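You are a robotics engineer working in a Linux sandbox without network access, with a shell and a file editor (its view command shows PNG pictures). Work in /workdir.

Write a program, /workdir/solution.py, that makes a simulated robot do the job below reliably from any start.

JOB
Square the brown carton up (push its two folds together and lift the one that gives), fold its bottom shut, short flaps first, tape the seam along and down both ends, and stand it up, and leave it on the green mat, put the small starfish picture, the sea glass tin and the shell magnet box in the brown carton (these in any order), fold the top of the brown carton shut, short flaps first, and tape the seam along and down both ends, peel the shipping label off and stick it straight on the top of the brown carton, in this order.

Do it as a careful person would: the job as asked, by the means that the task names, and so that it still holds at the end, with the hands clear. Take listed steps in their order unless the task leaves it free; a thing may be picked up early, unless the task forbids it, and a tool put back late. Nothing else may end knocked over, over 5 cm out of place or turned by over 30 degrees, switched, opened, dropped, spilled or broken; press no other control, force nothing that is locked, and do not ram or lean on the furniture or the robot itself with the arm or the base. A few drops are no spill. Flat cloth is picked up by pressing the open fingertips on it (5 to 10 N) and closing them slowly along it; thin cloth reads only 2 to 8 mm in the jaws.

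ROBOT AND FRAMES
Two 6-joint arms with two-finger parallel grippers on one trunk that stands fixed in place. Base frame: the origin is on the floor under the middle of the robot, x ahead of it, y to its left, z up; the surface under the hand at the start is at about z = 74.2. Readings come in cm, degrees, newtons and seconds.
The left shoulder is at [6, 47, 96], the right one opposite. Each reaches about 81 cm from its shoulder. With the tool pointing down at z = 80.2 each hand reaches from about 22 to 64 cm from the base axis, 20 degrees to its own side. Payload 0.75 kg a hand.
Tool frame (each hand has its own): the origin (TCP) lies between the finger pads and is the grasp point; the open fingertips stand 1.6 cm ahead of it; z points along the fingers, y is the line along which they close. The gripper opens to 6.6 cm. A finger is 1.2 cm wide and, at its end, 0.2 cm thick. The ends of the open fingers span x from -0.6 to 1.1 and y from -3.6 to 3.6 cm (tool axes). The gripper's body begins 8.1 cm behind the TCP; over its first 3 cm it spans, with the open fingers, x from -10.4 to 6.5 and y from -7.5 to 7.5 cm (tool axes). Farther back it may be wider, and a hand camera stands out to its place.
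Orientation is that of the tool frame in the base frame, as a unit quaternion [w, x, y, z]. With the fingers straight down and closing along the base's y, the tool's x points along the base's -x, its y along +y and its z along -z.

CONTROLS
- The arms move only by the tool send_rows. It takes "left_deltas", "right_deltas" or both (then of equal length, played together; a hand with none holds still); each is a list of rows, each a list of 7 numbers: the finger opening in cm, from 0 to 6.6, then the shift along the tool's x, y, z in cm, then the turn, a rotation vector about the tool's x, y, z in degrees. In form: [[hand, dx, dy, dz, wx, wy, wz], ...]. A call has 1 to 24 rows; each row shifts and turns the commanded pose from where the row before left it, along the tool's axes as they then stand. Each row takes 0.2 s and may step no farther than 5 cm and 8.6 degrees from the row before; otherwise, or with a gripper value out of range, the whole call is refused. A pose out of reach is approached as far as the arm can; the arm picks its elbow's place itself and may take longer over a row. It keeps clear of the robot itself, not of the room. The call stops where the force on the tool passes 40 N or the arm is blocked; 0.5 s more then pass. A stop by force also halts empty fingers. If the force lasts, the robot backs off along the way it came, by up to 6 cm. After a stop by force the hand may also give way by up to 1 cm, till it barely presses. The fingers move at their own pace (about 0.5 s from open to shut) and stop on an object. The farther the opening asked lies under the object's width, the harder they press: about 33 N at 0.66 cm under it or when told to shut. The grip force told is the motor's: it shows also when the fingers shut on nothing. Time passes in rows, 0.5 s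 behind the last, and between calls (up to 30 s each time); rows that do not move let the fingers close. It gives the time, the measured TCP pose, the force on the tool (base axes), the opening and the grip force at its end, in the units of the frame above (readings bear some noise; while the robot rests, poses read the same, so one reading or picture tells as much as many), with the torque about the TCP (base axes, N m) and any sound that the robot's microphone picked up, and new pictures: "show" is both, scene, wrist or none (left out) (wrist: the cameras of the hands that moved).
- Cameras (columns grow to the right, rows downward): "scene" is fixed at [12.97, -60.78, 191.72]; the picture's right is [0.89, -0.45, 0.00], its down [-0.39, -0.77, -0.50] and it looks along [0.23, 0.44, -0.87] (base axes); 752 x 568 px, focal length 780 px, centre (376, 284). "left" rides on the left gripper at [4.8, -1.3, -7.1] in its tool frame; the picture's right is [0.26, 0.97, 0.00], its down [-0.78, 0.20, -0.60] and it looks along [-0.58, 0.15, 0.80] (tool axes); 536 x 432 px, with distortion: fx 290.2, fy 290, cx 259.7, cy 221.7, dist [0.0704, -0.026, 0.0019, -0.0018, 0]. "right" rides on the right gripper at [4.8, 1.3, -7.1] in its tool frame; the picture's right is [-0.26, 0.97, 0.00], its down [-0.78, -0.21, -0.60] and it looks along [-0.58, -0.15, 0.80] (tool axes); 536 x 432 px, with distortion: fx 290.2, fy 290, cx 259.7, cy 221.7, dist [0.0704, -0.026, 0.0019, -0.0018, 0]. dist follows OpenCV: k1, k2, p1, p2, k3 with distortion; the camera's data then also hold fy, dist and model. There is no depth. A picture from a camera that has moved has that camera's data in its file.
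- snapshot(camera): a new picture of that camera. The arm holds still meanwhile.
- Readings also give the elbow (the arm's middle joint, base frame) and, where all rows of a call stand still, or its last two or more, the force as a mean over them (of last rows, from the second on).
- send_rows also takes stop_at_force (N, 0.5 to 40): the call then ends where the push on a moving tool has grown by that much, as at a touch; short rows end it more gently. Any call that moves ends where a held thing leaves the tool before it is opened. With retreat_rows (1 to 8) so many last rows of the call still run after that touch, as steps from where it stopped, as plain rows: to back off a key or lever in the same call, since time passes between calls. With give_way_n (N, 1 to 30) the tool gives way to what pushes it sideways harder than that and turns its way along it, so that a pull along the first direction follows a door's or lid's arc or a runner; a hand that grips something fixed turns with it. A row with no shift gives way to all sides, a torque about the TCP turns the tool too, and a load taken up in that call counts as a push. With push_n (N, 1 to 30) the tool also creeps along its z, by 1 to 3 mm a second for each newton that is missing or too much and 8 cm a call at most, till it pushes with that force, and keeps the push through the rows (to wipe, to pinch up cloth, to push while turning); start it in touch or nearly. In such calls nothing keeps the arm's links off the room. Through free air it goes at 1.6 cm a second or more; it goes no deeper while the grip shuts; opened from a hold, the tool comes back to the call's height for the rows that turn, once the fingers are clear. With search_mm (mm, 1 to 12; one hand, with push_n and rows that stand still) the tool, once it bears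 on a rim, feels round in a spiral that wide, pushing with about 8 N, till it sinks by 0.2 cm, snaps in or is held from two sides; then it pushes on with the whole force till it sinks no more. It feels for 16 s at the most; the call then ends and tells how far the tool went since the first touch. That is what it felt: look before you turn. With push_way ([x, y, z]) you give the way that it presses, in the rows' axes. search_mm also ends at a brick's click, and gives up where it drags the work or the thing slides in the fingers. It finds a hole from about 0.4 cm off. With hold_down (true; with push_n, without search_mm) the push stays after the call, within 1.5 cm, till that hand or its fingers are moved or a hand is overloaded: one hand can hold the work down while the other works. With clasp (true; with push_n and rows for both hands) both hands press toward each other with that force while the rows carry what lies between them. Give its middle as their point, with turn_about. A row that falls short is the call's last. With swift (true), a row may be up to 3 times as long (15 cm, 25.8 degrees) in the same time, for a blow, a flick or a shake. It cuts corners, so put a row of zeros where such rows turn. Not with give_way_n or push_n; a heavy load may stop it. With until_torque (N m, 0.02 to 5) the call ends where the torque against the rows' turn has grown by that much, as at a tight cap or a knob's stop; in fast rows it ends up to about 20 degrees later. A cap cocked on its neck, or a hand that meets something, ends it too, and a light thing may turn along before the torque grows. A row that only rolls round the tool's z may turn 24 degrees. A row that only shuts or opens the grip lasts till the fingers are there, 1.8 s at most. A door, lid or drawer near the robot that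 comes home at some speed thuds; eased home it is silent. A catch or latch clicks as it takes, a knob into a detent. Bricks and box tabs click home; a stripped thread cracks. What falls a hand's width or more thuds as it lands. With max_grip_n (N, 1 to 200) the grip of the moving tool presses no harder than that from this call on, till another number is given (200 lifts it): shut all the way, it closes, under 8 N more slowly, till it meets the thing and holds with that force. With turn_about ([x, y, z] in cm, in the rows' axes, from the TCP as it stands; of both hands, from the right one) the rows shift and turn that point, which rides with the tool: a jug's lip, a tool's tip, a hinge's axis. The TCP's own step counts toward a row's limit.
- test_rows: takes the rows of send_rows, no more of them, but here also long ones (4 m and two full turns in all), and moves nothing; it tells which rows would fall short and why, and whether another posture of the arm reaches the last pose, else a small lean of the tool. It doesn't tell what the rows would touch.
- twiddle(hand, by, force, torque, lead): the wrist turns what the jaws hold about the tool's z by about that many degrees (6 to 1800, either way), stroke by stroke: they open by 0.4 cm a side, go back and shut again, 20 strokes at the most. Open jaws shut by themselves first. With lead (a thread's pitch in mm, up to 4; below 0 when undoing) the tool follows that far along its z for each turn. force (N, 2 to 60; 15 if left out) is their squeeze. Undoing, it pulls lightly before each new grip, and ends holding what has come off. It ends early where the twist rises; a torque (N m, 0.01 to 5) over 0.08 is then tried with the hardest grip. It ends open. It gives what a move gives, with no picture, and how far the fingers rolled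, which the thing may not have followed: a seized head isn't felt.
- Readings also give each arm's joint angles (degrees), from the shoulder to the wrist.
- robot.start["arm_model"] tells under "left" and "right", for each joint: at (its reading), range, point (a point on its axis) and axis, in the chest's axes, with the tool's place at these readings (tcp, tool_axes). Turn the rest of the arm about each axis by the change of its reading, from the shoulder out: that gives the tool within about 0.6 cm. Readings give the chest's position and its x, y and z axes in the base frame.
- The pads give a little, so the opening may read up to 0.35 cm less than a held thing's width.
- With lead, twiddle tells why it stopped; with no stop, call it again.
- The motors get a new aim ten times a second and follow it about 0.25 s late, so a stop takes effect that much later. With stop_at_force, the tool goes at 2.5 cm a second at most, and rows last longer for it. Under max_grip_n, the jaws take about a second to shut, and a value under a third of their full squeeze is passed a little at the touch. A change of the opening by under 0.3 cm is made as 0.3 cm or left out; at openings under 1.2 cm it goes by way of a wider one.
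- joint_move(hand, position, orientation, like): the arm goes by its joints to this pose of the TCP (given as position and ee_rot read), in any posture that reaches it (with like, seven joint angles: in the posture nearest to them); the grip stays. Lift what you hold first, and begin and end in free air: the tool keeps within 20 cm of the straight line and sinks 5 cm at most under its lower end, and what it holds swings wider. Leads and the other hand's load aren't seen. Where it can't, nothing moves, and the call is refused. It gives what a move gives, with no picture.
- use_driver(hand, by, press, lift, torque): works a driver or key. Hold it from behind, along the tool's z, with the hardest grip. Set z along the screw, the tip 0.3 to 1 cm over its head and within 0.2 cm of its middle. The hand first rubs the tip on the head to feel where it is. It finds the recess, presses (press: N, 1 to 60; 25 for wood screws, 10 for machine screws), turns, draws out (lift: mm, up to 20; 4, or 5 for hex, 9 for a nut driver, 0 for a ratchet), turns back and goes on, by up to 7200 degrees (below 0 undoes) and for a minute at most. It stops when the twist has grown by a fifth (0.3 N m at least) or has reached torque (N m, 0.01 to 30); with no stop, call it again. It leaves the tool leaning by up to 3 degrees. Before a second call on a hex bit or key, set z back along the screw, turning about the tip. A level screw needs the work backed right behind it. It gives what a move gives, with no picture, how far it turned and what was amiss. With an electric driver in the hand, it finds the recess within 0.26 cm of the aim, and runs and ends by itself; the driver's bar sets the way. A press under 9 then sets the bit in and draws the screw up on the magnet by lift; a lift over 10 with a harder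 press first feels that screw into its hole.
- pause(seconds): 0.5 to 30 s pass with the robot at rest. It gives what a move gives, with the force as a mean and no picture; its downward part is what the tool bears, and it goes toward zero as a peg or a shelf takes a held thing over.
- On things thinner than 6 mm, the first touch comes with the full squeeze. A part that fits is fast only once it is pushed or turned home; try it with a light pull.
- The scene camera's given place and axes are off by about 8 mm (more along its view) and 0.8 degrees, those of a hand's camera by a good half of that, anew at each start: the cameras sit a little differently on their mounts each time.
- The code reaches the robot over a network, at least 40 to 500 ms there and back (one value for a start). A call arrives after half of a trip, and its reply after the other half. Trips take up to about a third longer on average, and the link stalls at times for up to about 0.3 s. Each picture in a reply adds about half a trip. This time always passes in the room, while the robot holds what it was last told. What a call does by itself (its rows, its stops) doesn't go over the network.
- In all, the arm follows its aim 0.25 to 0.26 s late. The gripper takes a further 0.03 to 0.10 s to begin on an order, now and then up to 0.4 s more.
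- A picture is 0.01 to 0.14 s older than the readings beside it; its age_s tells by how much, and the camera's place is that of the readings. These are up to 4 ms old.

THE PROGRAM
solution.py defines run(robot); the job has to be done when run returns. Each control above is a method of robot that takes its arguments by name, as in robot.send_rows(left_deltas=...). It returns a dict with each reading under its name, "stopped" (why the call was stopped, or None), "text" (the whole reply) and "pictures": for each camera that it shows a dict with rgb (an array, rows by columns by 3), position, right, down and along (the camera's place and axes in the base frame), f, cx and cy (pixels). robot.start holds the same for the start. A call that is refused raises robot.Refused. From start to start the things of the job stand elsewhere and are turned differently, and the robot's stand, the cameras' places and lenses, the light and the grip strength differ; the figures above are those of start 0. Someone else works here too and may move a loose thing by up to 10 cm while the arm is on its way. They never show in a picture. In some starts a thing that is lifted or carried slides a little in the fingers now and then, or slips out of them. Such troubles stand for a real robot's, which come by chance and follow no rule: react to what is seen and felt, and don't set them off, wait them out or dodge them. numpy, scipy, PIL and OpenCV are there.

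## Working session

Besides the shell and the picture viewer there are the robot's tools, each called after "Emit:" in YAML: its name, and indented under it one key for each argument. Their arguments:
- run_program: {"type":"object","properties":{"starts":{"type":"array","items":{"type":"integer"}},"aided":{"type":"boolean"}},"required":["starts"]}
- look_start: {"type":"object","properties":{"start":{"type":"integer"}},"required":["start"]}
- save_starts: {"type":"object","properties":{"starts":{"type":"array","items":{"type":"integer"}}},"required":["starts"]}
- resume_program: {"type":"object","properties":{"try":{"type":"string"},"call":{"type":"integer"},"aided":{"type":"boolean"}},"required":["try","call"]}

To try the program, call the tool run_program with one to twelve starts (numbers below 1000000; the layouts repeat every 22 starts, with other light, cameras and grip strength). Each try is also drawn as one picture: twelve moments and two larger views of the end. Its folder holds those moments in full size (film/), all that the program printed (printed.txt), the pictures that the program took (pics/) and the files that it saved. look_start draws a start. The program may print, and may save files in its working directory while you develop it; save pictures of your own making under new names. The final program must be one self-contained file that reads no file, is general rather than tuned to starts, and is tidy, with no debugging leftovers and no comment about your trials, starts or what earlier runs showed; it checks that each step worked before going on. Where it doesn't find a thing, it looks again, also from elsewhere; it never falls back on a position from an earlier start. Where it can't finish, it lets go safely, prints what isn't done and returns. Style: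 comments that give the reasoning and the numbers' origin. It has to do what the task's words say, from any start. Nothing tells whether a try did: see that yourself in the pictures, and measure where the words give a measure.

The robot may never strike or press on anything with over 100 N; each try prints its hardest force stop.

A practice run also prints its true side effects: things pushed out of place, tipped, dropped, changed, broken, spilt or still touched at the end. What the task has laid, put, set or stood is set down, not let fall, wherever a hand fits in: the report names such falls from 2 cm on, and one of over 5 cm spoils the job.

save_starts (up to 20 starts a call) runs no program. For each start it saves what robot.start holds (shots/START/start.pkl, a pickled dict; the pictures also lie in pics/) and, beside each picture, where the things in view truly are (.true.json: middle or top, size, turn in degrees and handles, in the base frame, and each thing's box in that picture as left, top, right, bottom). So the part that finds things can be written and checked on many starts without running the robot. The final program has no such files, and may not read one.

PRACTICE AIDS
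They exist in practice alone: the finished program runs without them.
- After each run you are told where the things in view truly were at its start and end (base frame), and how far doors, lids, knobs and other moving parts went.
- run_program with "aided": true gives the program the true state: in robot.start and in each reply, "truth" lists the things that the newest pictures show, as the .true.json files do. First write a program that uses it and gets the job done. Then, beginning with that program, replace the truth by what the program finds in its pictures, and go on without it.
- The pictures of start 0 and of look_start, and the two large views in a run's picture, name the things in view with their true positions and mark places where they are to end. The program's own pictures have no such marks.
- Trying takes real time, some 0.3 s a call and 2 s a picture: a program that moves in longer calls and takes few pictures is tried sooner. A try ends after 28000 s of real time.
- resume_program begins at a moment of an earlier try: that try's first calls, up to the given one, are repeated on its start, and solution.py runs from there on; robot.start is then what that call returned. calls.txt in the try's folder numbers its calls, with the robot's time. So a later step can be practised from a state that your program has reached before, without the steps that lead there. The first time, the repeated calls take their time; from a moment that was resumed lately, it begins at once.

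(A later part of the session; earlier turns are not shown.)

```bash
cd /workdir && cat src/e_calib.py src/f_sight.py
```

```text
# ----------------------------------------------------------------------------
# Calibration.  The hands lie degrees off their readings because the joints'
# zeros are off.  The mat's 2 cm grid shows where a hand's camera truly is, so a
# few pictures of it give those errors, and with them the hands' places to 1 mm.
# ----------------------------------------------------------------------------
ARM_DOUBT = vec(1, 0.5, 0.5, 2.5, 1.8, 2.5, 0.6, 0.3, 0.25, 0.3, 0.3, 0.35, 0.35, 0.7, 0.4, 0.4)  # for Arm.adjust
MAT_DOUBT = vec(2, 2, 1)


def read_grid(view, mat, carton):
    """Rays to the grid's lines, the axis across each line and its place on that axis; None if unclear."""
    shade = cv2.GaussianBlur(np.log(view.rgb[..., 0].astype(np.float32) + 8), (0, 0), 0.8)
    green = cv2.morphologyEx(np.float32(view.green > 0.5), cv2.MORPH_CLOSE, np.ones((9, 9)))
    slope = cv2.Sobel(shade, -1, 1, 0) + 1j * cv2.Sobel(shade, -1, 0, 1)
    real, imaginary, total = (cv2.GaussianBlur(np.float32(a), (0, 0), 2)
                              for a in ((slope ** 2).real, (slope ** 2).imag, abs(slope) ** 2))
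    on_line = (cv2.morphologyEx(shade, cv2.MORPH_TOPHAT, np.ones((7, 7))) > 0.2) & (np.hypot(real, imaginary) > 0.8 * total)
    row, column = np.nonzero(on_line & (cv2.erode(green, np.ones((7, 7))) > 0))
    if len(row) < 500:
        return None
    some = np.linspace(0, len(row) - 1, 1500).astype(int)
    row, column, each = row[some], column[some], np.arange(len(some))
    angle = np.arctan2(imaginary[row, column], real[row, column]) / 2
    rays = np.column_stack([column, row, np.ones(len(row))]) @ inv(view.K).T
    normals = np.cross(rays, np.column_stack([-np.sin(angle), np.cos(angle), 0 * angle]))
    normals /= norm(normals, axis=1)[:, None]

    # The lines' directions give the camera's turn, their spacing its height and their phase its place in a cell.
    top = shifted(mat, MAT * Z)
    guess = inv(top) @ view.pose
    R = guess[:3, :3]
    for scale in (0.1, 0.03):
        across = 1 - np.abs(normals @ R.T)[:, :2].argmin(1)
        R = rot_exp(solve(lambda w: (normals @ (rot_exp(w) @ R).T)[each, 1 - across], np.zeros(3), scale)) @ R
    down = rays @ R.T
    offsets, heights = down[each, across] / -down[:, 2], guess[2, 3] + np.arange(-2.5, 2.5, 0.04)
    waves = np.array([[np.exp(1j * np.pi * h * offsets[across == k]).sum() for k in (0, 1)] for h in heights])
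    best = np.abs(waves).sum(1).argmax()
    first = vec(*(guess[:2, 3] + wrap(-np.angle(waves[best]) / np.pi - guess[:2, 3], 2)), heights[best], 0, 0, 0)

    def camera(p):
        return pose(p[:3], rot_exp(p[3:]) @ R)

    def misses(p):
        at, pixel = on_grid(camera(p), rays, across)
        return wrap(at, 2) / pixel

    fit = solve(misses, first, 1.5, 15)
    good = np.abs(misses(fit)) < 2.5
    if good.mean() < 0.8 or min((across[good] == k).sum() for k in (0, 1)) < 150:
        return None

    # Which cell it is, the edges of mat and carton tell.
    parts, wrong = GREEN_MAT.at(mat) + carton.parts(), {}
    for cell in [(dx, dy, 0) for dx in range(-6, 7, 2) for dy in range(-6, 7, 2)]:
        view.pose = top @ pose(cell) @ camera(fit)
        model = view.paint(parts)
        wrong[cell] = ((((model == 1) != (green > 0)) | (model == 2) & (view.card < 0.5)) * view.clear).sum()
    cell, second = sorted(wrong, key=wrong.get)[:2]
    if wrong[second] < wrong[cell] + 1200:
        return None
    at, _ = on_grid(pose(cell) @ camera(fit), rays, across)
    return rays[good][::4], across[good][::4], 2 * np.round(at[good][::4] / 2)


def on_grid(camera, rays, across):
    """Where rays meet the mat, on the given axes, and the size of a pixel there."""
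    down = rays @ camera[:3, :3].T
    far = -camera[2, 3] / down[:, 2]
    return camera[across, 3] + far * down[np.arange(len(rays)), across], far / 290


def calibrate(arms, sightings, mat):
    """Adjust the arms to sightings, (arm, motors, *read_grid()); returns the mat's pose and those that fit."""
    def apply(p):
        for arm, errors in zip(arms, p[3:].reshape(2, -1)):
            arm.adjust(errors * ARM_DOUBT)
        x, y, turn = p[:3] * MAT_DOUBT
        return mat @ level_pose(x, y, turn)

    def misses(p, sightings):
        to_mat, out = inv(shifted(apply(p), MAT * Z)), []
        for arm, motors, rays, across, lines in sightings:
            at, pixel = on_grid(to_mat @ arm.fk(motors + arm.zero) @ arm.mount, rays, across)
            out.append((at - lines) / pixel)
        return out

    def fit(sightings):
        # A picture's pixels share their errors, so each counts as uncertain by 4 px.
        p = solve(lambda p: np.concatenate([*misses(p, sightings), 4 * p]) / 4, np.zeros(35), 5, 5)
        return p @ p + 10 * max(np.abs(m).mean() for m in misses(p, sightings)) ** 2, p, sightings

    # A sound sighting adds under 10 to the fit's strain, one whose cell is miscounted 30 or more.
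    strain, p, sightings = fit(sightings)
    while len(sightings) > 1:
        eased = min((fit(sightings[:k] + sightings[k + 1:]) for k in range(len(sightings))), key=lambda f: f[0])
        if eased[0] > strain - 15:
            break
        strain, p, sightings = eased
    return apply(p), sightings


# ----------------------------------------------------------------------------
# Looking: where the mat, the carton and the loose things are.
# ----------------------------------------------------------------------------
# What the arms keep off without looking: all that lies low on the table, and the leaflet,
# a tent 27 cm high whose front leans back by 20 degrees, from 4 cm or more behind the mat.
LOW_THINGS = (pose((55, 0, TABLE)), vec(38, 70, 6))
LEAFLET = (pose((61.5, -11, TABLE), rot(Y, 20)) @ pose((12, 0, 14)), vec(12, 31, 14))
SURE = 0.62  # a thing's score: shadows and other things come to 0.56, the thing itself mostly to over 0.7
GRID = slab(range(-14, 15, 2), range(-20, 21, 2), MAT)


class Sight(Mover):
    def __init__(self, robot):
        super().__init__(robot)
        self.scene = self.scene_as_told = View(robot.start["pictures"]["scene"]).pose
        self.casts = {name: View(picture).cast() for name, picture in robot.start["pictures"].items()}
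        self.mat = self.carton = None
        self.places = {}  # {kind: pose} of what lies on the table
        self.sightings = []  # of the mat's grid
        self.rng = np.random.default_rng(0)
        self.clutter = False  # scene pixels that have the carton's colour but are not the carton

    def things(self, but=None):
        leaflet = shifted(LEAFLET[0], X * (0 if self.mat is None else max(0, self.mat[0, 3] - 42.5))), LEAFLET[1]
        return [leaflet] + [(M @ B, half) for kind, M in self.places.items() if kind is not but for B, half in kind.boxes]

    def obstacles(self):
        return [LOW_THINGS] + self.things() + (self.carton.boxes() if self.carton else [])

    def look(self, arm=None):
        """A picture from a hand's camera, or else from the scene camera."""
        name = arm.name if arm else "scene"
        self.take(self.robot.pause(seconds=0.5))
        view = View(self.robot.snapshot(camera=name)["pictures"][name], self.casts[name])
        if arm:
            view.pose = arm.read @ arm.mount
            view.hide(arm.shape()[:2] + self.other(arm).shape())
        else:
            view.pose = self.scene
            view.hide(self.left.shape() + self.right.shape())
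            view.clear *= np.logical_not(self.clutter & (view.card > 0.2))
        return view

    def find_mat(self):
        """The mat and the flat carton, as the scene camera tells them before it is calibrated."""
        for posture in (PARK, PARK + vec(-30, -25, 0, 0, 0, 0)):
            for arm in self.arms:
                self.travel(arm, posture)
            view = self.look()
            mat, _ = view.search(GREEN_MAT, (45, 0), 25, GREEN_MAT.turns, 0.5)
            flat, _ = view.search(FLAT_CARTON, mat, 18, FLAT_CARTON.turns, 0.5)

            def parts(p):
                return GREEN_MAT.at(level_pose(*p[:3])) + Carton("lying", *p[3:], skew=2).parts()

            fit, agreement = view.match([view.green, view.card], parts, (*mat, *flat), (2, 2, 4) * 2)
            if agreement > 0.8:
                self.mat, self.carton = level_pose(*fit[:3]), Carton("lying", *fit[3:], skew=2)
                carton = cv2.dilate(view.paint(self.carton.parts()), np.ones((13, 13))) > 0
                self.clutter = cv2.dilate(np.uint8((view.card > 0.2) & ~carton), np.ones((3, 3))) > 0
                return
        raise Trouble("the mat with the flat carton was not found")

    def grid_views(self, arm):
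        """Joint angles from which the hand's camera sees much of the grid, each unlike those before."""
        rng, boxes, (M, half), views = self.rng, self.obstacles(), self.carton.bounds(), []
        spots = place(self.mat, GRID)
        spots = spots[(np.abs(place(inv(M), spots)) > half + 0.5).any(1)]
        for _ in range(1500):
            way = rot_exp((*rng.normal(size=2) * 22, 0)) @ -Z
            R = axes(way, x=rng.normal(size=3)) @ rot(X, -12)  # the fingers hide the lower part of the picture
            camera = pose(rng.choice(spots) - way * rng.uniform(22, 32), R)
            Q, margin = arm.follow(arm.ik(camera @ inv(arm.mount))[0][rng.integers(2)], [camera @ inv(arm.mount)])
            if margin > 8 and way[2] < -0.75 and arm.clearance(Q, boxes, self.other(arm))[0] > 3:
                x, y, z = place(inv(camera), spots).T
                rays = spots + np.linspace(0, 1, 25)[:, None, None] * (camera[:3, 3] - spots)
                hidden = (np.abs(place(inv(M), rays)) < half).all(2).any(0)
                views.append((Q[0], ((abs(x) < 0.8 * z) & (abs(y + 0.3 * z) < 0.4 * z) & ~hidden).sum()))
        taken = [motors + arm.zero for a, motors, *_ in self.sightings if a is arm]
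        for _ in range(min(10, len(views))):
            q, _ = max(views, key=lambda v: v[1] * min([norm(v[0] - t) for t in taken] + [130]))
            taken.append(q)
            yield q

    def calibrate_arms(self, wanted):
        """Take pictures of the grid till each hand has about so many that agree."""
        def missing(arm):
            return wanted - sum(sighting[0] is arm for sighting in self.sightings)

        for _ in range(3):
            for arm in filter(missing, self.arms):
                for q in self.grid_views(arm):
                    self.travel(arm, q, grip=6.6)
                    grid = read_grid(self.look(arm), self.mat, self.carton)
                    self.sightings += [(arm, arm.motors, *grid)] if grid else []
                    if not missing(arm):
                        break
                self.park(arm)
            if self.sightings:
                zeros = [arm.zero for arm in self.arms]
                self.mat, self.sightings = calibrate(self.arms, self.sightings, self.mat)
                for arm, zero in zip(self.arms, zeros):
                    arm.q = arm.q + arm.zero - zero
            if max(map(missing, self.arms)) <= 1:
                return
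        if max(map(missing, self.arms)) > wanted - 3:
            raise Trouble("the mat's grid could not be read")

    def calibrate(self, wanted):
        """The arms by the grid, and then the scene camera by the mat's outline."""
        self.calibrate_arms(wanted)
        self.scene = self.scene_as_told
        view, carton = self.look(), self.carton

        def camera(p):
            return self.scene @ pose(p[:3], rot_exp(p[3:6]))

        def parts(p):  # moving the things the other way is the same as moving the camera
            things = GREEN_MAT.at(self.mat) + carton.changed(p[6:]).parts()
            return [(place(self.scene @ inv(camera(p)), corners), number) for corners, number in things]

        fit, _ = view.match([view.green, view.card], parts, np.zeros(10), (0.8, 0.8, 1.2, 0.8, 0.8, 0.8, 3, 3, 5, 0.5))
        self.scene, self.carton = camera(fit), carton.changed(fit[6:10])

    def find_carton(self, *guesses, skew=0.01, flaps=()):
        """Fit the carton to a scene picture, and tell by how many cm it had to be moved.

        It is in one of the guessed states; skew and flaps say how far those may be off the guess.
        """
        view, best = self.look(), None
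        spread = (4, 4, 10, skew, *flaps)
        # Someone may have moved it by 10 cm: where the fit is poor, begin from places round about.
        for x, y in [(0, 0)] + [(8 * cos(a), 8 * sin(a)) for a in range(0, 360, 60)]:
            for guess in guesses or [self.carton]:
                def parts(p):
                    return GREEN_MAT.at(self.mat) + start.changed(p).parts()

                start = guess.changed((x, y, 0, 0))
                fit, agreement = view.match([view.green, view.card], parts, np.zeros(len(spread)), spread, (16, 8, 4, 2, 1))
                if best is None or view.misfit < best[0]:
                    best = view.misfit, agreement, start.changed(fit)
            if best[1] > 0.92:
                break
        if best[1] < 0.8:
            raise Trouble("the carton is not as it should be")
        before, self.carton = self.carton, best[2]
        return self.carton.off(before)

    def look_from(self, arm, spot, far, tilts=(0, 15, 30, 45), sides=range(0, 360, 45)):
        """Look at a spot with a hand's camera, at the first of the tilts that the arm allows.  None if there is none."""
        options, boxes = [], self.obstacles()
        for tilt in tilts:
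            for side in sides if tilt else [0]:
                way = pointing(rot(Z, side) @ X, tilt, Y)[:, 2]
                for turn in range(0, 360, 30):
                    M = pose(spot - far * way, axes(way, x=rot(Z, turn) @ X) @ rot(X, -15)) @ inv(arm.mount)
                    Q, margin = arm.posture([M])
                    if margin > 5 and arm.clearance(Q, boxes, self.other(arm))[0] > 2:
                        options.append(Q[0])
            if options:
                self.travel(arm, min(options, key=lambda q: np.abs((q - arm.q) * SWEEP).sum()), grip=6.6)
                return self.look(arm)
        return None

    def bare_mat(self, view):
        """The mat's pixels, as its edge could pass for a thing's."""
        mat = (view.paint(GREEN_MAT.at(self.mat)) > 0) & (view.green > 0.3)
        return cv2.dilate(np.uint8(mat), np.ones((7, 7))) > 0

    def spot(self, view, kind, centre, reach):
        """The likeliest pose of a loose thing in a view, and its score."""
        M, score = view.find(kind, centre, reach, self.bare_mat(view))
        if kind is GUN and score:  # its parts lie at different heights, which the flat pattern ignores
            fit, _ = view.match([view.blue, view.orange], lambda p: GUN.at(M @ level_pose(*p)), (0, 0, 0), (1, 1, 4), (4, 2, 1))
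            M = M @ level_pose(*fit)
        return M, score

    def survey(self, arm, kinds):
        """Find things on an arm's side of the table with its camera."""
        scores = dict.fromkeys(kinds, 0.5)  # in glaring light a thing may never score more than a little over that

        def spots():
            """Where they were last, where the scene camera sees something like them, and then all over."""
            yield from [self.places[kind][:2, 3] for kind in kinds if kind in self.places]
            self.park(arm)
            scene = self.look()
            for kind in kinds:
                if scores[kind] < SURE:
                    yield scene.search(kind, (50, 32 * arm.side), 25, kind.turns, 0.4, self.bare_mat(scene))[0][:2]
            yield from [(x, y * arm.side) for y in (38, 22, 50) for x in (42, 60, 30)]

        for x, y in spots():
            view = self.look_from(arm, vec(x, y, TABLE + 3), 40)
            for kind in kinds if view else []:
                M, score = self.spot(view, kind, (x, y), 25)
                taken = any(norm((M - P)[:2, 3]) < 4 for other, P in self.places.items() if other is not kind)
                if score > max(scores[kind], SURE * taken):
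                    self.places[kind], scores[kind] = M, score
            if min(scores.values()) > SURE:
                break
        for kind in kinds:
            if scores[kind] == 0.5:
                raise Trouble("the %s was not found" % kind.name)

    def is_still_there(self, arm, kind):
        """A last look from just over a thing, where too little of it shows to do more than check."""
        view, M = self.look(arm), self.places[kind]
        turns = [heading(M[:, 0]) + turn for turn in (-20, 0, 20)]
        (x, y, _), _ = view.search(kind, M[:2, 3], 10, turns, 0.2, self.bare_mat(view))
        return norm((x, y) - M[:2, 3]) < 1.2

    def reach_for(self, arm, kind, choose, grip):
        """Bring a hand over a loose thing and look again from there, as it may be moved meanwhile.

        choose gives the path for the thing's pose; its first pose has the thing in the hand's picture.
        """
        for _ in range(5):
            before = self.places[kind]
            path = choose(before)
            self.approach({arm: path}, grip)
            M, score = self.spot(self.look(arm), kind, before[:2, 3], 12)
            M = pose(M[:3, 3], before[:3, :3]) if kind is TIN else M
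            if score > 0.35 and steps_between(M, before, 1.5, 8) == 1:
                self.places[kind] = M
                return [M @ inv(before) @ P for P in path]
            if score > SURE:
                self.places[kind] = M
            else:
                self.survey(arm, [kind])
        raise Trouble("the %s could not be made out from close by" % kind.name)
```

```bash
cd /workdir && cat src/g_square.py src/h_close.py
```

```text
# ----------------------------------------------------------------------------
# Squaring the carton up and standing it on its top flaps.
# ----------------------------------------------------------------------------
SPRUNG = 76  # the skew that the carton keeps by itself


class Squaring(Sight):
    def reach_for_carton(self, paths_for, grip, **loose):
        """Bring the hands to the paths for the carton; it may be moved meanwhile, so look again from there."""
        for _ in range(4):
            self.approach(paths_for(self.carton), grip)
            moved = self.find_carton(**loose)
            paths = paths_for(self.carton)
            if moved < 1.7:
                self.approach({arm: path for arm, path in paths.items() if not arm.leads_into(path)}, grip)
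                self.go({arm: path[0] for arm, path in paths.items()}, 1)
                return paths
        raise Trouble("the carton does not stay in its place")

    def squaring_paths(self, carton):
        """Fingertip poses, in a frame under the middle of the lower wall: the walls are 22 and 15 cm."""
        base = level_pose(carton.x, carton.y, carton.turn, MAT) @ pose(-X * HALF_SHORT * cos(carton.skew))

        def at(x, z, tilt):
            return base @ tip_at(vec(x, 0, z), pointing(X, tilt, -Y))

        def fold(angle, out=0.0):
            """The right fold swings round the lower wall's right edge, against the flank of the finger.

            That flank has to face the left fold: if it faced higher, the carton would ride up it.
            """
            aside, under = np.interp(angle, (2, 10, 45), (0.3, 0, 0.2)), np.interp(angle, (2, 10, 45), (0.35, 0.45, 1.2))
            return at(11 + aside + out + 15 * cos(angle), CARD - under + 15 * sin(angle), np.interp(angle, (10, 45), (-22, -5)))

        first = carton.skew if carton.skew > 8 else 2
        # The left fingertip stands on the mat; its hand leans back before the left wall rises against it.
        left = [at(-13, 7, 30), at(-12.5, 1.5, 30), at(-12.3, 0, 30), at(-11.3, 0, 30)]
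        right = [shifted(fold(first, 2), 6 * Z), shifted(fold(first, 1.5), Z), fold(first, 1.2), fold(first)]
        for angle in np.interp(range(7), (0, 1, 2, 6), (first + 8, first + 17, first + 27, 92)):
            left.append(at(-11.2, 0, np.interp(angle, (50, 92), (30, 45))))
            right.append(fold(angle))
        # Let go at 90 degrees it would fall flat again.  Folded on to 130 it springs back to about 76.
        for angle in (6, 12, 20, 28, 37, 45, 30, 15, 5, 0):
            left.append(at(11 - 21.9 * cos(angle), 0.4 + 21.9 * sin(angle), 45 + angle / 4))
            right.append(at(10.7, 14.3, -8 - angle / 2))
        left += [at(-12.5, 2, 45), at(-15, 8, 45)]
        right += [at(16, 14.3, -15), at(19, 20, -15)]
        return {self.left: left, self.right: right}

    def slide_carton(self, goal, within=1.2):
        """Slide the flat or shut carton under two fingertips, which grip it better than the mat does."""
        def paths_for(carton):
            flat = carton.stance == "lying"
            top = level_pose(carton.x, carton.y, carton.turn, MAT + 0.9) if flat else shifted(carton.rim, CARD * Z)
            spots = ((-10, 0), (11, 0)) if flat else ((-7, 4.5), (7, -4.5))  # beside the tape
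            return {arm: [arm.reaching(place(top, (*spot, z))) for z in (6, 2, 0)] for arm, spot in zip(self.arms, spots)}

        for force in (6, 9, 12):
            if self.carton.off(goal) < within:
                break
            paths = self.reach_for_carton(paths_for, 0)
            start, push = self.carton, {arm: -force * Z for arm in self.arms}
            way = [paths_for(start.changed(share * vec(goal.x - start.x, goal.y - start.y, goal.turn - start.turn, 0)))
                   for share in (0.25, 0.5, 0.75, 1)]
            self.go({arm: path[1:] for arm, path in paths.items()}, 1)
            self.press(push)
            self.go({arm: [paths[arm][2] for paths in way] for arm in self.arms}, 1, 2)
            self.let_up(*self.arms)
            self.go({arm: path[0] for arm, path in way[-1].items()})
            self.find_carton(goal)

    def squaring_place(self):
        """Where both hands have the most room: mostly aslant, with the right fold beside the gun's slim handle."""
        def room(carton):
            paths = [(arm, path[1:18:2]) for arm, path in self.squaring_paths(carton).items()]
            paths.append((self.left, self.standing_path(carton.squared(SPRUNG))))
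            return min(arm.room(path, self.things()) for arm, path in paths)

        places = [self.carton.but(x=x, y=y, turn=turn) for x, turn in ((37, -120), (38.5, -115), (41, -110))
                  for y in (-10, -8.5, -11.5, -7, -13)]
        return max(places, key=lambda carton: min(room(carton), 2))

    def square_up(self):
        left, right = self.arms
        for force in (22, 27, 30):
            if self.carton.skew < 8:
                self.slide_carton(self.squaring_place())
            paths = self.reach_for_carton(self.squaring_paths, 0)
            along = self.carton.frame[:3, 0] * (force if self.carton.skew < 12 else 3)

            def run(first, last, step, **options):
                self.go({arm: path[first:last + 1] for arm, path in paths.items()}, step, **options)

            run(1, 1, 1)
            self.settle(left, right)
            run(2, 2, 0.4, push={left: -4 * Z})
            self.settle(right)
            run(3, 3, 0.4)
            # Nearly flat, the carton only starts to open under about 20 N; lifted without that it tips as a plank.
            self.press({left: along - 4 * Z, right: -along})
            run(4, 4, 0.4)
            run(5, 6, 0.7, push={left: along / 10 - 2 * Z, right: -along / 10})
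            run(7, 10, 0.7, push={left: 0 * Z, right: 0 * Z})
            run(11, 22, 0.7)
            self.carton = self.carton.squared(SPRUNG)
            self.park(right, left)
            self.find_carton(self.carton, self.carton.squared(4), skew=20)
            if self.carton.skew > 60:
                return
        raise Trouble("the carton did not square up")

    def taping_place(self, stance):
        """Across the right arm's line of reach, and so near that its shoulder bears the gun at the far end."""
        return Carton(stance, np.clip(self.mat[0, 3] - 3, 40, 42), -7, -47)

    def standing_path(self, carton):
        goal = self.taping_place("on flaps")
        at = vec(HALF_SHORT * cos(carton.skew) - 6.5, HALF_SHORT * sin(carton.skew) + CARD / 2, HALF_WALL + FLAP - 2)
        R = axes((sin(20), 0, -cos(20)), x=-X)  # this slant keeps the forearm's roll in range
        # The hand comes in sloping by 12 degrees, which keeps the wrist off the robot's platform.
        reach = [carton.frame @ pose(at + back * Z, rot(X, -12) @ R) for back in (5, 0)]
        # The carton hangs from the flap's crease and droops, so it is carried high until it is upright.
        return reach + [shifted(blend(carton.frame, goal.frame, share), lift * Z) @ pose(at, R) for share, lift in
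                        ((0, 7), (0.2, 11), (0.4, 11), (0.6, 10), (0.8, 8), (1, 5), (1, 1.5), (1, -0.2))]

    def stand_on_top_flaps(self):
        """Take the upper bottom flap between the left fingers and swing the carton upright under it."""
        left = self.left
        for _ in range(4):
            path = self.reach_for_carton(lambda carton: {left: self.standing_path(carton)}, 4, skew=5)[left]
            lying, upright = self.carton, self.taping_place("on flaps").but(skew=self.carton.skew)
            self.go({left: path[1]}, 1)
            self.settle(left)
            self.set_grip(0, left, max_grip_n=200)
            try:
                left.carry(0.12)
                self.go({left: path[2:-1]}, 2, 5)
                self.settle(left)
                self.go({left: path[-1]}, 0.5)
                left.carry()
                states = [upright]
            except Slipped:
                states = [lying, lying.but(x=upright.x, y=upright.y, turn=-85), upright, upright.but(turn=-85)]
            self.set_grip(4, left)
            self.go({left: left.aim @ pose(-7 * Z)})
            self.carton = states[0]
            self.park(left)
            self.find_carton(*states, skew=8)
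            if self.carton.stance == "on flaps":
                return
        raise Trouble("the carton could not be stood on its top flaps")


# ----------------------------------------------------------------------------
# Folding an end of the carton shut.  Poses are in the frame of the rim:
# x along the seam, toward the right arm's end, and z up.
# ----------------------------------------------------------------------------
class Folding(Squaring):
    def bending_pose(self, carton, hinge, along, way, angle, gap, lean):
        """One fingertip on a flap that is bent this way by this angle, with the other so far before it."""
        radius, tilt = np.interp(angle, (40, 90), (6.1, 4.5)), np.interp(angle, (0, 40, 70, 110), (3, 8, 20, 12))
        tip = hinge - 0.4 * Z + radius * (Z * cos(angle) + way * sin(angle)) + 0.3 * (Z * sin(angle) - way * cos(angle))
        # Leaning along the crease, the hand's body stays clear of the other flaps.
        R = axes(pointing(way, tilt, along)[:, 2] - along * np.tan(np.radians(lean)), x=along)
        return carton.rim @ tip_at(tip + gap / 2 * (way * cos(tilt) + Z * sin(tilt)), R)

    def short_flap_pose(self, carton, arm, angle, gap=0.0):
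        along = vec(cos(carton.skew), sin(carton.skew), 0) * arm.side
        # The near camera has to dip in between the long flaps before the hand leans to lift the far one over them.
        lean = np.interp(angle, (105, 140), (10, 21))
        return self.bending_pose(carton, -arm.side * HALF_LONG * X - 2.3 * along, along, np.cross(along, Z), angle, gap, lean)

    def from_both_sides(self, force):
        """A force of the left hand, in the carton's axes, and its mirror image for the right hand."""
        return {arm: self.carton.frame[:3, :3] @ (vec(arm.side, arm.side, 1) * force) for arm in self.arms}

    def pinch_and_bend(self, pose_for, way, goal):
        """Pinch two opposite flaps, pull the carton square and to the goal by them, and bend them to 75 degrees."""
        def paths_for(carton):
            states = [(0, CARD), (11, 0.7), (22, 1), (32, 1.4), (42, 1.7), (46, 3.2), (60, 3.2), (75, 3.2)]
            pinch = {arm: pose_for(carton, arm, 0, CARD) for arm in self.arms}
            return {arm: [shifted(pinch[arm], 4.5 * Z), pinch[arm]] + [pose_for(goal, arm, *state) for state in states]
                    for arm in self.arms}

        paths = self.reach_for_carton(paths_for, 4.5)
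        self.go({arm: path[1] for arm, path in paths.items()}, 1)
        self.settle(*self.arms)
        self.set_grip(0, *self.arms, max_grip_n=8)
        self.go({arm: path[2] for arm, path in paths.items()}, 1, 2)
        self.carton = goal
        # The hands stay upright, so the fingers have to part as the flaps lean over between them.
        for grip, part, ahead, down in ((0, np.s_[3:5], 3, 1), (1.4, np.s_[5:7], 4, 2), (3.2, np.s_[7:], 1, 5)):
            self.left.grip = self.right.grip = grip
            self.go({arm: path[part] for arm, path in paths.items()}, 0.6, push=self.from_both_sides(way * ahead - Z * down))

    def crease(self, pose_for, way, most):
        """Bend two flaps on from about 75 degrees and let them go: they spring back by about 55 degrees."""
        def bend(angles, step, force):
            self.go({arm: [pose_for(self.carton, arm, angle) for angle in angles] for arm in self.arms}, step,
                    push=self.from_both_sides(force))

        self.left.grip = self.right.grip = 0
        bend((85, 95), 0.6, -5 * Z)
        bend(np.linspace(95, most, 6)[1:], 0.5, 6.5 * (way * cos(most) - Z * sin(most)))
        self.settle(*self.arms, within=1.2)
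        self.take(self.robot.pause(seconds=15))  # a crease gives way slowly
        bend(np.linspace(most, most - 105, 11)[1:], 1, 0 * Z)
        self.go({arm: shifted(arm.aim, out) for arm, out in self.from_both_sides(4.5 * Z - 1.5 * way).items()})

    def fold_short_flaps(self):
        """The long flaps would jam on short ones that do not rest near 90.  Folded in, these also keep the carton square."""
        def paths_for(carton):
            angles = np.linspace(min(*carton.flaps[:2], 60) - 20, 80, 8)
            paths = {arm: [self.short_flap_pose(carton, arm, angle) for angle in angles] for arm in self.arms}
            return {arm: [shifted(path[0], 4.5 * Z)] + path for arm, path in paths.items()}

        if max(self.carton.flaps[:2]) < 30:
            goal = self.taping_place(self.carton.stance).but(flaps=(40, 40, *self.carton.flaps[2:]))
            self.pinch_and_bend(self.short_flap_pose, X, goal)
        else:
            self.go({arm: path[1:] for arm, path in self.reach_for_carton(paths_for, 0).items()}, 0.7)
        self.crease(self.short_flap_pose, X, 146)
        self.carton = self.carton.but(flaps=(85, 85, *self.carton.flaps[2:]))

    def long_flap_pose(self, carton, arm, angle):
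        inward = -arm.side * Y
        back = np.interp(angle, (-75, -15), (2.5, 0.5))  # the edge of a spread flap rides on the finger's shank
        tip = -inward * HALF_SHORT + 5.5 * (Z * cos(angle) + inward * sin(angle)) + back * (Z * sin(angle) - inward * cos(angle))
        # Each arm comes aslant from its own end.  Flatter fingers would lift the carton by its spread flaps.
        slant, least = (60, 45) if arm is self.left else (30, 27)
        tilt = np.interp(angle, (-20, 20, 90), (least, 45, 40))
        return carton.rim @ tip_at(tip, pointing(rot(Z, slant) @ inward, tilt, -arm.side * Z))

    def fold_long_flaps(self):
        """Both at once, so that the pushes cancel.  False if they jam on a short flap."""
        def paths_for(carton):
            first = min(carton.flaps[2:])
            angles = np.maximum((first, first * 0.67 + 7, first * 0.33 + 14, 22, 35, 50, 65, 78, 90), first - 5)
            paths = {arm: [self.long_flap_pose(carton, arm, angle) for angle in angles] for arm in self.arms}
            return {arm: [shifted(path[0], 3.5 * arm.side * carton.frame[:3, 1])] + path for arm, path in paths.items()}

        paths = self.reach_for_carton(paths_for, 0)
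        for part in (np.s_[1:3], np.s_[3:6]):
            self.go({arm: path[part] for arm, path in paths.items()}, 0.5, push=self.from_both_sides((0, -4, -1.5)))
        for force in (4, 4, 7, 7, 10, 10, 13, 13, None):
            if (self.right.lag() - self.left.lag()) @ self.carton.frame[:3, 1] < 1.2:
                break
            if force is None:
                self.go({arm: path[4::-1] for arm, path in paths.items()}, 1, push=self.from_both_sides((0, 0, 0)))
                return False
            self.press(self.from_both_sides((0, -force, -0.3 * force)), 20)
        self.go({arm: path[6:] for arm, path in paths.items()}, 0.5, push=self.from_both_sides((0, 0, -5)))
        self.carton = self.carton.but(flaps=(90,) * 4)
        return True

    def fold_shut(self):
        """Ends with the left hand holding both long flaps down, one fingertip on each."""
        left, right = self.arms
        if min(self.carton.flaps) > 25:  # folded once already, and perhaps pushed away since
            self.slide_carton(self.taping_place(self.carton.stance).but(flaps=self.carton.flaps), 3)
        for _ in range(3):
            if max(self.carton.flaps[2:]) < 25:
                self.fold_short_flaps()
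            if self.fold_long_flaps():
                break
        else:
            raise Trouble("the flaps jam")
        self.press({right: -7 * Z})
        self.find_carton()
        rim = self.carton.rim
        self.go({left: shifted(left.aim, rim[:3, :3] @ vec(0, 3, 9))}, 1.5, push={left: 0 * Z})
        # Its flap has sprung up to 40 degrees; the outer fingertip takes it down again.
        path = [rim @ tip_at(vec(-7.5, y, z), pointing(X, 45, -Z)) for y, z in ((1.2, 8), (1.2, 3), (0.3, 1.5), (0, 0.4))]
        left.grip = 6.6
        self.go({left: path[0]})
        self.settle(left)
        self.go({left: path[1]}, 0.7)
        # 20 N, at a friction of 0.3, keep the carton from sliding under the roller and the tape's pull.
        self.go({left: path[2:]}, 0.4, push={left: -20 * Z})
        self.go({right: shifted(right.aim, rim[:3, :3] @ vec(0, -4, 5))}, 1.5, push={right: 0 * Z})
```

```bash
cd /workdir && cat src/h_gun.py src/h_tape.py
```

```text
# ----------------------------------------------------------------------------
# Taking the tape gun up and putting it back.
# ----------------------------------------------------------------------------
ROLLER = vec(14.15, -5.1, 76.9)  # in the gun's frame; its radius is 1.2
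GUN_GRIP = pose((-3.5, -1.7, 76.6), pointing(X, 0, X))  # at the root of the handle, as near the weight as can be
SWIVEL = 4.8  # degrees by which its nose sinks round the pads, give or take 1.5
GUN_ROLL = ((drum(3.6, 0.8, 5.15, (74.6, 79.4)), 2), (drum(3.6, 0.8, 3.5, 79.4), 1))  # the tape and its hub
GUN_BALLS = np.array([(3.9, 0.8, 76.9, 6.3), (*ROLLER, 2.8), (10, -3, 76.9, 3.5)] + [(x, -1.7, 76.9, 2) for x in (-8, -11, -14)])


def gun_in_hand(seat, swivel):
    """The gun's pose in the tool frame when it is off its seat by so much, and its nose has sunk round the pads."""
    pads = pose(GUN_GRIP[:3, 3] - 0.9 * Z)
    return inv(GUN_GRIP) @ pads @ pose(R=rot(Y, swivel)) @ inv(pads) @ pose(seat)


class GunHandling(Folding):
    gun_home = None  # where it lay
    gun_astray = False  # it has not been seen there since it was taken
    gun_seat = gun_width = None  # how the hand's camera saw it sit, and the fingers' opening then
    gun_swivel = gun_grip = None  # how far its nose is taken to have sunk, and the tool's pose on it

    def hold_gun(self, swivel):
        """The handle is 2.2 cm thick and the gun weighs 4 N, which draw it out of the pads by some 3 mm."""
        gun = gun_in_hand(0.3 * X, swivel)
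        self.gun_swivel, self.gun_grip = swivel, inv(gun)
        balls = np.column_stack([place(gun, GUN_BALLS[:, :3]), GUN_BALLS[:, 3]])
        self.right.carry(1.5, balls, 4.0, place(gun, (2, -0.5, 76.9)), place(gun, ROLLER))

    def gun_path(self, home):
        """Tool poses to look at the gun, to reach it, and to raise it.

        Lifted flat, the gun swivels in the fingers, so it is rolled on to its edge with its nose on the table.
        The hand begins with 11 degrees of that roll, which keeps the forearm off the end of its turn.
        """
        def rolled(point, roll, dip=0):
            return home @ pose(point, rot(Y, dip) @ rot(X, roll)) @ pose(-point)

        # The camera sees nothing beyond its own side of the hand, so the hand looks from a tipped pose.
        look = rolled(GUN_GRIP[:3, 3], 30) @ pose((-2, -1.7, 91), pointing(X, 28, X))
        reach = [rolled(GUN_GRIP[:3, 3], 11) @ GUN_GRIP @ pose(-back * Z) for back in (6, 0)]
        nose = vec(ROLLER[0], ROLLER[1] - 1.2, TABLE)
        options = [[look] + reach + [shifted(rolled(nose, roll, dip), lift * Z) @ GUN_GRIP
                                     for roll, dip, lift in ((25, 1, 0), (most, 3, 0), (most, 5, 9))] for most in (60, 52, 45, 38)]
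        return max(options, key=lambda path: min(self.right.posture(path)[1], 5))

    def grip_handle(self, path):
        """Go in from one pose to the other and shut the hand on the gun's handle.  False if it is not there."""
        right = self.right
        self.go({right: path[0]}, 1.5)
        self.settle(right)
        if not self.creep(right, path[1]):
            return False
        self.settle(right)
        self.set_grip(0, right, max_grip_n=200)
        return 1.6 < right.width < 2.7

    def release_handle(self):
        self.right.carry()
        self.set_grip(5, self.right)
        self.go({self.right: self.right.aim @ pose(-7 * Z)}, 1.5)

    def take_gun(self):
        self.bring_gun_home()
        for _ in range(3):
            path = self.reach_for(self.right, GUN, self.gun_path, 5)
            if self.grip_handle(path[1:3]):
                here, self.gun_astray = self.places.pop(GUN), True
                if self.gun_home is None or steps_between(here, self.gun_home, 3, 12) > 1:  # someone else has moved it
                    self.gun_home = here
                self.hold_gun(0)
                self.go({self.right: path[3:5]}, 1.2, 5)
                # With its nose on the table the gun's swivel is known: later pictures are compared with this one.
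                self.gun_seat = self.fit_gun((0, 0, 0, SWIVEL - 0.8), (0.5, 0.2, 0.5, 0.001))[0][:3]
                self.go({self.right: path[5]}, 1.2, 5)
                self.gun_width = self.right.width
                return self.hold_gun(SWIVEL)
            self.release_handle()
        raise Trouble("the tape gun could not be gripped")

    def note_gun_slipped(self):
        self.places[GUN] = pose((*place(self.right.read, 4 * Z)[:2], 0))
        self.set_grip(5, self.right)

    def bring_gun_home(self):
        """See that the gun lies where it lay; after a slip, find it and slide it back there."""
        right = self.right

        def path(turn, pitch, lean):
            R = rot(X, lean) @ pointing(X, pitch, rot(Z, turn) @ X)
            here, home = (M @ pose(GUN_GRIP[:3, 3], R) for M in (self.places[GUN], self.gun_home))
            return [here @ pose(-back * Z) for back in (6, 0)] + [shifted(blend(here, home, t), 0.3 * Z) for t in (0.1, 0.5, 1)]

        for _ in range(4):
            if self.gun_astray:
                self.survey(right, [GUN])
                self.gun_astray = steps_between(self.places[GUN], self.gun_home, 2, 8) > 1
            if not self.gun_astray:
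                return
            boxes = self.things(but=GUN) + self.carton.boxes()
            slants = sorted(((pitch, lean) for pitch in (5, -15, 25, -35, 45) for lean in (0, 12, -12)), key=norm)
            best = right.roomiest([path(turn, *slant) for slant in slants for turn in (0, 180)], boxes, 1)
            self.approach({right: best}, 5)
            if self.grip_handle(best[:2]):
                self.go({right: best[2:]}, 1, 4)
                self.places[GUN] = self.gun_home
            self.release_handle()
        raise Trouble("the tape gun could not be brought back to its place")

    def fit_gun(self, start, spread):
        """Fit the seat and the swivel of gun_in_hand() to the roll of tape in the hand's own picture."""
        view = self.look(self.right)

        def parts(p):
            return [(place(self.right.read @ gun_in_hand(p[:3], p[3]), corners), number) for corners, number in GUN_ROLL]

        return view.match([ramp(view.blueness - view.redness, 0.1, 0.25), view.card], parts, start, spread, (16, 8, 4))

    def gun_sits_well(self, most_swivel):
        """It may swivel on in the fingers.  The picture shows only more than the usual, and that about 2 degrees short."""
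        (*_, swivel), agreement = self.fit_gun((*self.gun_seat, 8), (0.001, 0.001, 0.001, 15))
        self.hold_gun(swivel + 2 if swivel > 6 and agreement > 0.7 else SWIVEL)
        return agreement > 0.88 and self.gun_swivel < most_swivel and abs(self.gun_seat[0]) < 1.2

    def put_gun_back(self):
        right = self.right
        path = self.gun_path(self.gun_home)
        down = [P @ inv(GUN_GRIP) @ self.gun_grip for P in path[:1:-1]]
        try:
            self.approach({right: down}, 0)
            self.go({right: down[1:]}, 1, 5)
            self.release_handle()
            self.places[GUN] = self.gun_home
        except Slipped:
            self.note_gun_slipped()


# ----------------------------------------------------------------------------
# Taping: up one end, along the seam and down the other end.  A point of the way
# is (x, z, lean): the roller's axis in the rim's frame, and how far the gun leans
# toward +x.  About 1 N m twists the gun in the fingers, so it always leans the
# way that the roller is pushed.
# ----------------------------------------------------------------------------
END, TOP = HALF_LONG + CARD + 1.2, CARD / 2 + 1.2  # the roller on an end wall and on the flaps
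LEG = -4.2  # each strip goes nearly half way down, short of the other's end
OVER, BESIDE = (7, 6, 30), (17, 4, 45)


class Closing(GunHandling):
    taped = None  # the stance in which the carton was last taped

    def gun_pose(self, x, z, lean):
        R = rot(Y, lean) @ np.column_stack([-Z, X, -Y])
        return self.carton.rim @ pose(vec(x, 0, z) - R @ ROLLER, R) @ self.gun_grip

    def roller_at(self, tool):
        return place(inv(self.carton.rim) @ tool, self.right.point)

    def roll(self, points, push=(0, 0), step=0.45):
        """Take the roller through the points, while its push (x, z) grows to the one given."""
        right, push = self.right, self.carton.rim[:3, :3] @ vec(push[0], 0, push[1])
        self.go({right: [self.gun_pose(*point) for point in points]}, step, 4, push={right: push})
        if right.width > self.gun_width + 0.33:  # twisted by 15 degrees
            raise Trouble("the roller has caught")
        if right.width < self.gun_width - 0.15:
            raise Trouble("the tape gun has slid in the fingers")

    def find_wall(self, way):
        self.settle(self.right)
        if not self.feel(self.right, way * self.carton.rim[:3, 0], 4):
            raise Trouble("the roller did not meet the carton")
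        return self.roller_at(self.right.aim)[0]

    def lay_tape(self, start, end, press):
        """Press the roller on and roll it from one point to the other.  False if the tape does not stick.

        It sticks under 5 N or more and within 1.3 cm of the seam, and only then is the roll heard to rip.
        4 degrees of swivel move the roller by that much, so while it is silent other swivels are tried.
        """
        swivel, off = self.gun_swivel, vec(*-unit(press), 0)
        for change in (0, 4, -4, 8):
            if change:
                self.roll([end + off])
                self.hold_gun(swivel + change)
                self.roll([start + off])
            self.heard = ""
            self.roll([start], press)
            self.roll([end], press + 3 * unit(np.subtract(end, start)[:2]))  # the tape pulls back with about 3 N
            if "rip" in self.heard:
                return True
        return False

    def tape_near_end(self):
        """Up the wall and over the edge.  Returns where the roller is to come down; None if the tape does not stick."""
        self.roll([BESIDE], step=2)
        self.find_carton()
        self.roll([(END + 2.3, LEG, 45)], step=1)
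        x = self.find_wall(-1)
        way = (x, LEG, 45), (x, LEG + 1.3, 47), (x, -0.3, 55)
        if not all(self.lay_tape(start, end, (-6.5, 0)) for start, end in zip(way, way[1:])):
            self.roll([(x + 3, LEG, 45), BESIDE], step=1)
            return None
        self.roll([(x, 0.5, 55)], (-5, 3))
        # A roller that is at all low catches on the flaps' ends, so it hops over them.
        self.roll([(x + 0.5, TOP + 1.5, 45)], (0, 3))
        self.roll([(x - 2, TOP + 1.5, 20)], (0, 2))
        # A twist that parts the fingers by 1 mm leaves the roller 14 mm behind.
        return x - 2.5 - np.clip(14 * (self.right.width - self.gun_width), 0, 1.5), TOP, 20

    def tape_flaps(self, *way):
        for start, end in zip(way, way[1:]):
            if not self.lay_tape(start, end, (0, -7)) or "snap" in self.heard:
                raise Trouble("the tape does not stick to the flaps")

    def hold_beside_seam(self):
        """The left hand makes way, and holds the carton down beside the tape.  Returns its way there."""
        left, rim, R = self.left, self.carton.rim, pointing(unit((1, -1, 0)), 45, -Z)
        way = [rim @ tip_at(vec(*at), R) for at in ((-6, 9, 7), (0, 5.5, 4), (0, 5.5, 0.4))]
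        self.let_up(left)
        self.go({left: [shifted(left.aim, 2 * Z), shifted(left.aim, rim[:3, :3] @ vec(-4, 0, 6))]}, 1)
        left.grip = 0
        self.go({left: way[:2]})
        self.settle(left)
        self.go({left: way[2]}, 0.7)
        self.press({left: -16 * Z})
        self.find_carton()
        return way

    def tape_far_end(self, top):
        """Over the edge, which shows as the roller sinks under the top, and down the wall.  Returns the wall's x."""
        for beyond in (0, 0.5, 1, 1.5):
            if self.roller_at(self.right.read)[2] > top - 0.6:
                self.roll([(0.3 - END - beyond, top - 0.5, -40)], (-1, -4))
        self.roll([(-END - 1.2, -0.6, -60)])
        x = self.find_wall(1)
        self.lay_tape((x, -0.8, -60), (x, LEG - 0.5, -60), (6, 0))  # end_is_bare() sees whether it stuck
        return x

    def cut_tape(self, x):
        """Drawn away by 10 cm, the gun cuts it.  It swings about the hand, as the shoulder could not lift it farther out."""
        for away, rise, lean in ((1, -0.6, -30), (6.5, -0.3, -12), (9, 0.3, -3), (11, 1, 5), (14, 3, 10)):
            if away < 10 or not self.heard.endswith("snap"):
                self.roll([(x - away, LEG + rise, lean)], step=0.7)
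        if not self.heard.endswith("snap"):
            raise Trouble("the tape was not cut")

    def tape_seam(self, most_swivel):
        """Begins with the left hand on the flaps.  Returns early, with it still there, where a new grip may help."""
        left, right = self.arms
        way = (OVER, BESIDE, (END, LEG, 48), (END, 0, 60), (0, TOP, 15), (-END, TOP, -30), (-END, LEG, -60), (-26, -2, 10))
        self.approach({right: [self.gun_pose(*point) for point in way]}, 0)
        landing = self.gun_sits_well(most_swivel) and self.tape_near_end()
        if not landing:
            return
        self.tape_flaps(landing, (4.5, TOP, 18), (0, TOP, 15))
        self.press({right: -6 * Z})
        top = self.roller_at(right.read)[2]
        holding = self.hold_beside_seam()  # half the seam is enough to keep the flaps shut
        self.tape_flaps((0, top, 15), (-5, top, 10), (1.7 - END, top, -15))
        x = self.tape_far_end(top)
        self.cut_tape(x)
        self.taped = self.carton.stance
        self.let_up(left)
        self.go({right: [self.gun_pose(x - 9, 1, 5), self.gun_pose(x - 4, 7, 10)], left: holding[1::-1]}, 1)
        self.travel(right, self.gun_pose(*OVER))
        self.gun_sits_well(most_swivel)

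    def tape_up(self):
        for most_swivel in (11, 11, 18, 18, 18):
            try:
                self.take_gun()
                self.tape_seam(most_swivel)
                self.put_gun_back()
            except Slipped:
                self.note_gun_slipped()
            if self.taped == self.carton.stance:
                return self.bring_gun_home()
        raise Trouble("the tape could not be got to stick")

    def end_is_bare(self, arm):
        """Look at the end wall on an arm's side: tape is redder than the card beside it by 0.5 in log colour."""
        wall = shifted(self.carton.rim, -arm.side * (HALF_LONG + CARD) * self.carton.rim[:3, 0])
        inward = self.carton.turn + (0 if arm is self.left else 180)
        view = self.look_from(arm, place(wall, -2 * Z), 24, (50, 40, 60), inward + vec(0, -20, 20, -40, 40))
        self.park(arm)
        if view is None:
            return False
        middle, beside = (view.sample(view.redness - view.blueness, place(wall, slab([0], ys, (-1.5, -2, -2.5, -3)))[None])
                          for ys in ((-1, -0.5, 0, 0.5, 1), (-6, -5, -4.5, 4.5, 5, 6)))
        return np.median(middle) < np.median(beside) + 0.15

    def close_end(self):
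        if self.taped != self.carton.stance:
            self.fold_shut()
            self.tape_up()
        self.park(self.right, self.left)
        self.find_carton()
        if any(self.end_is_bare(arm) for arm in self.arms):
            self.taped = None
            raise Trouble("the tape does not reach down both ends")
```

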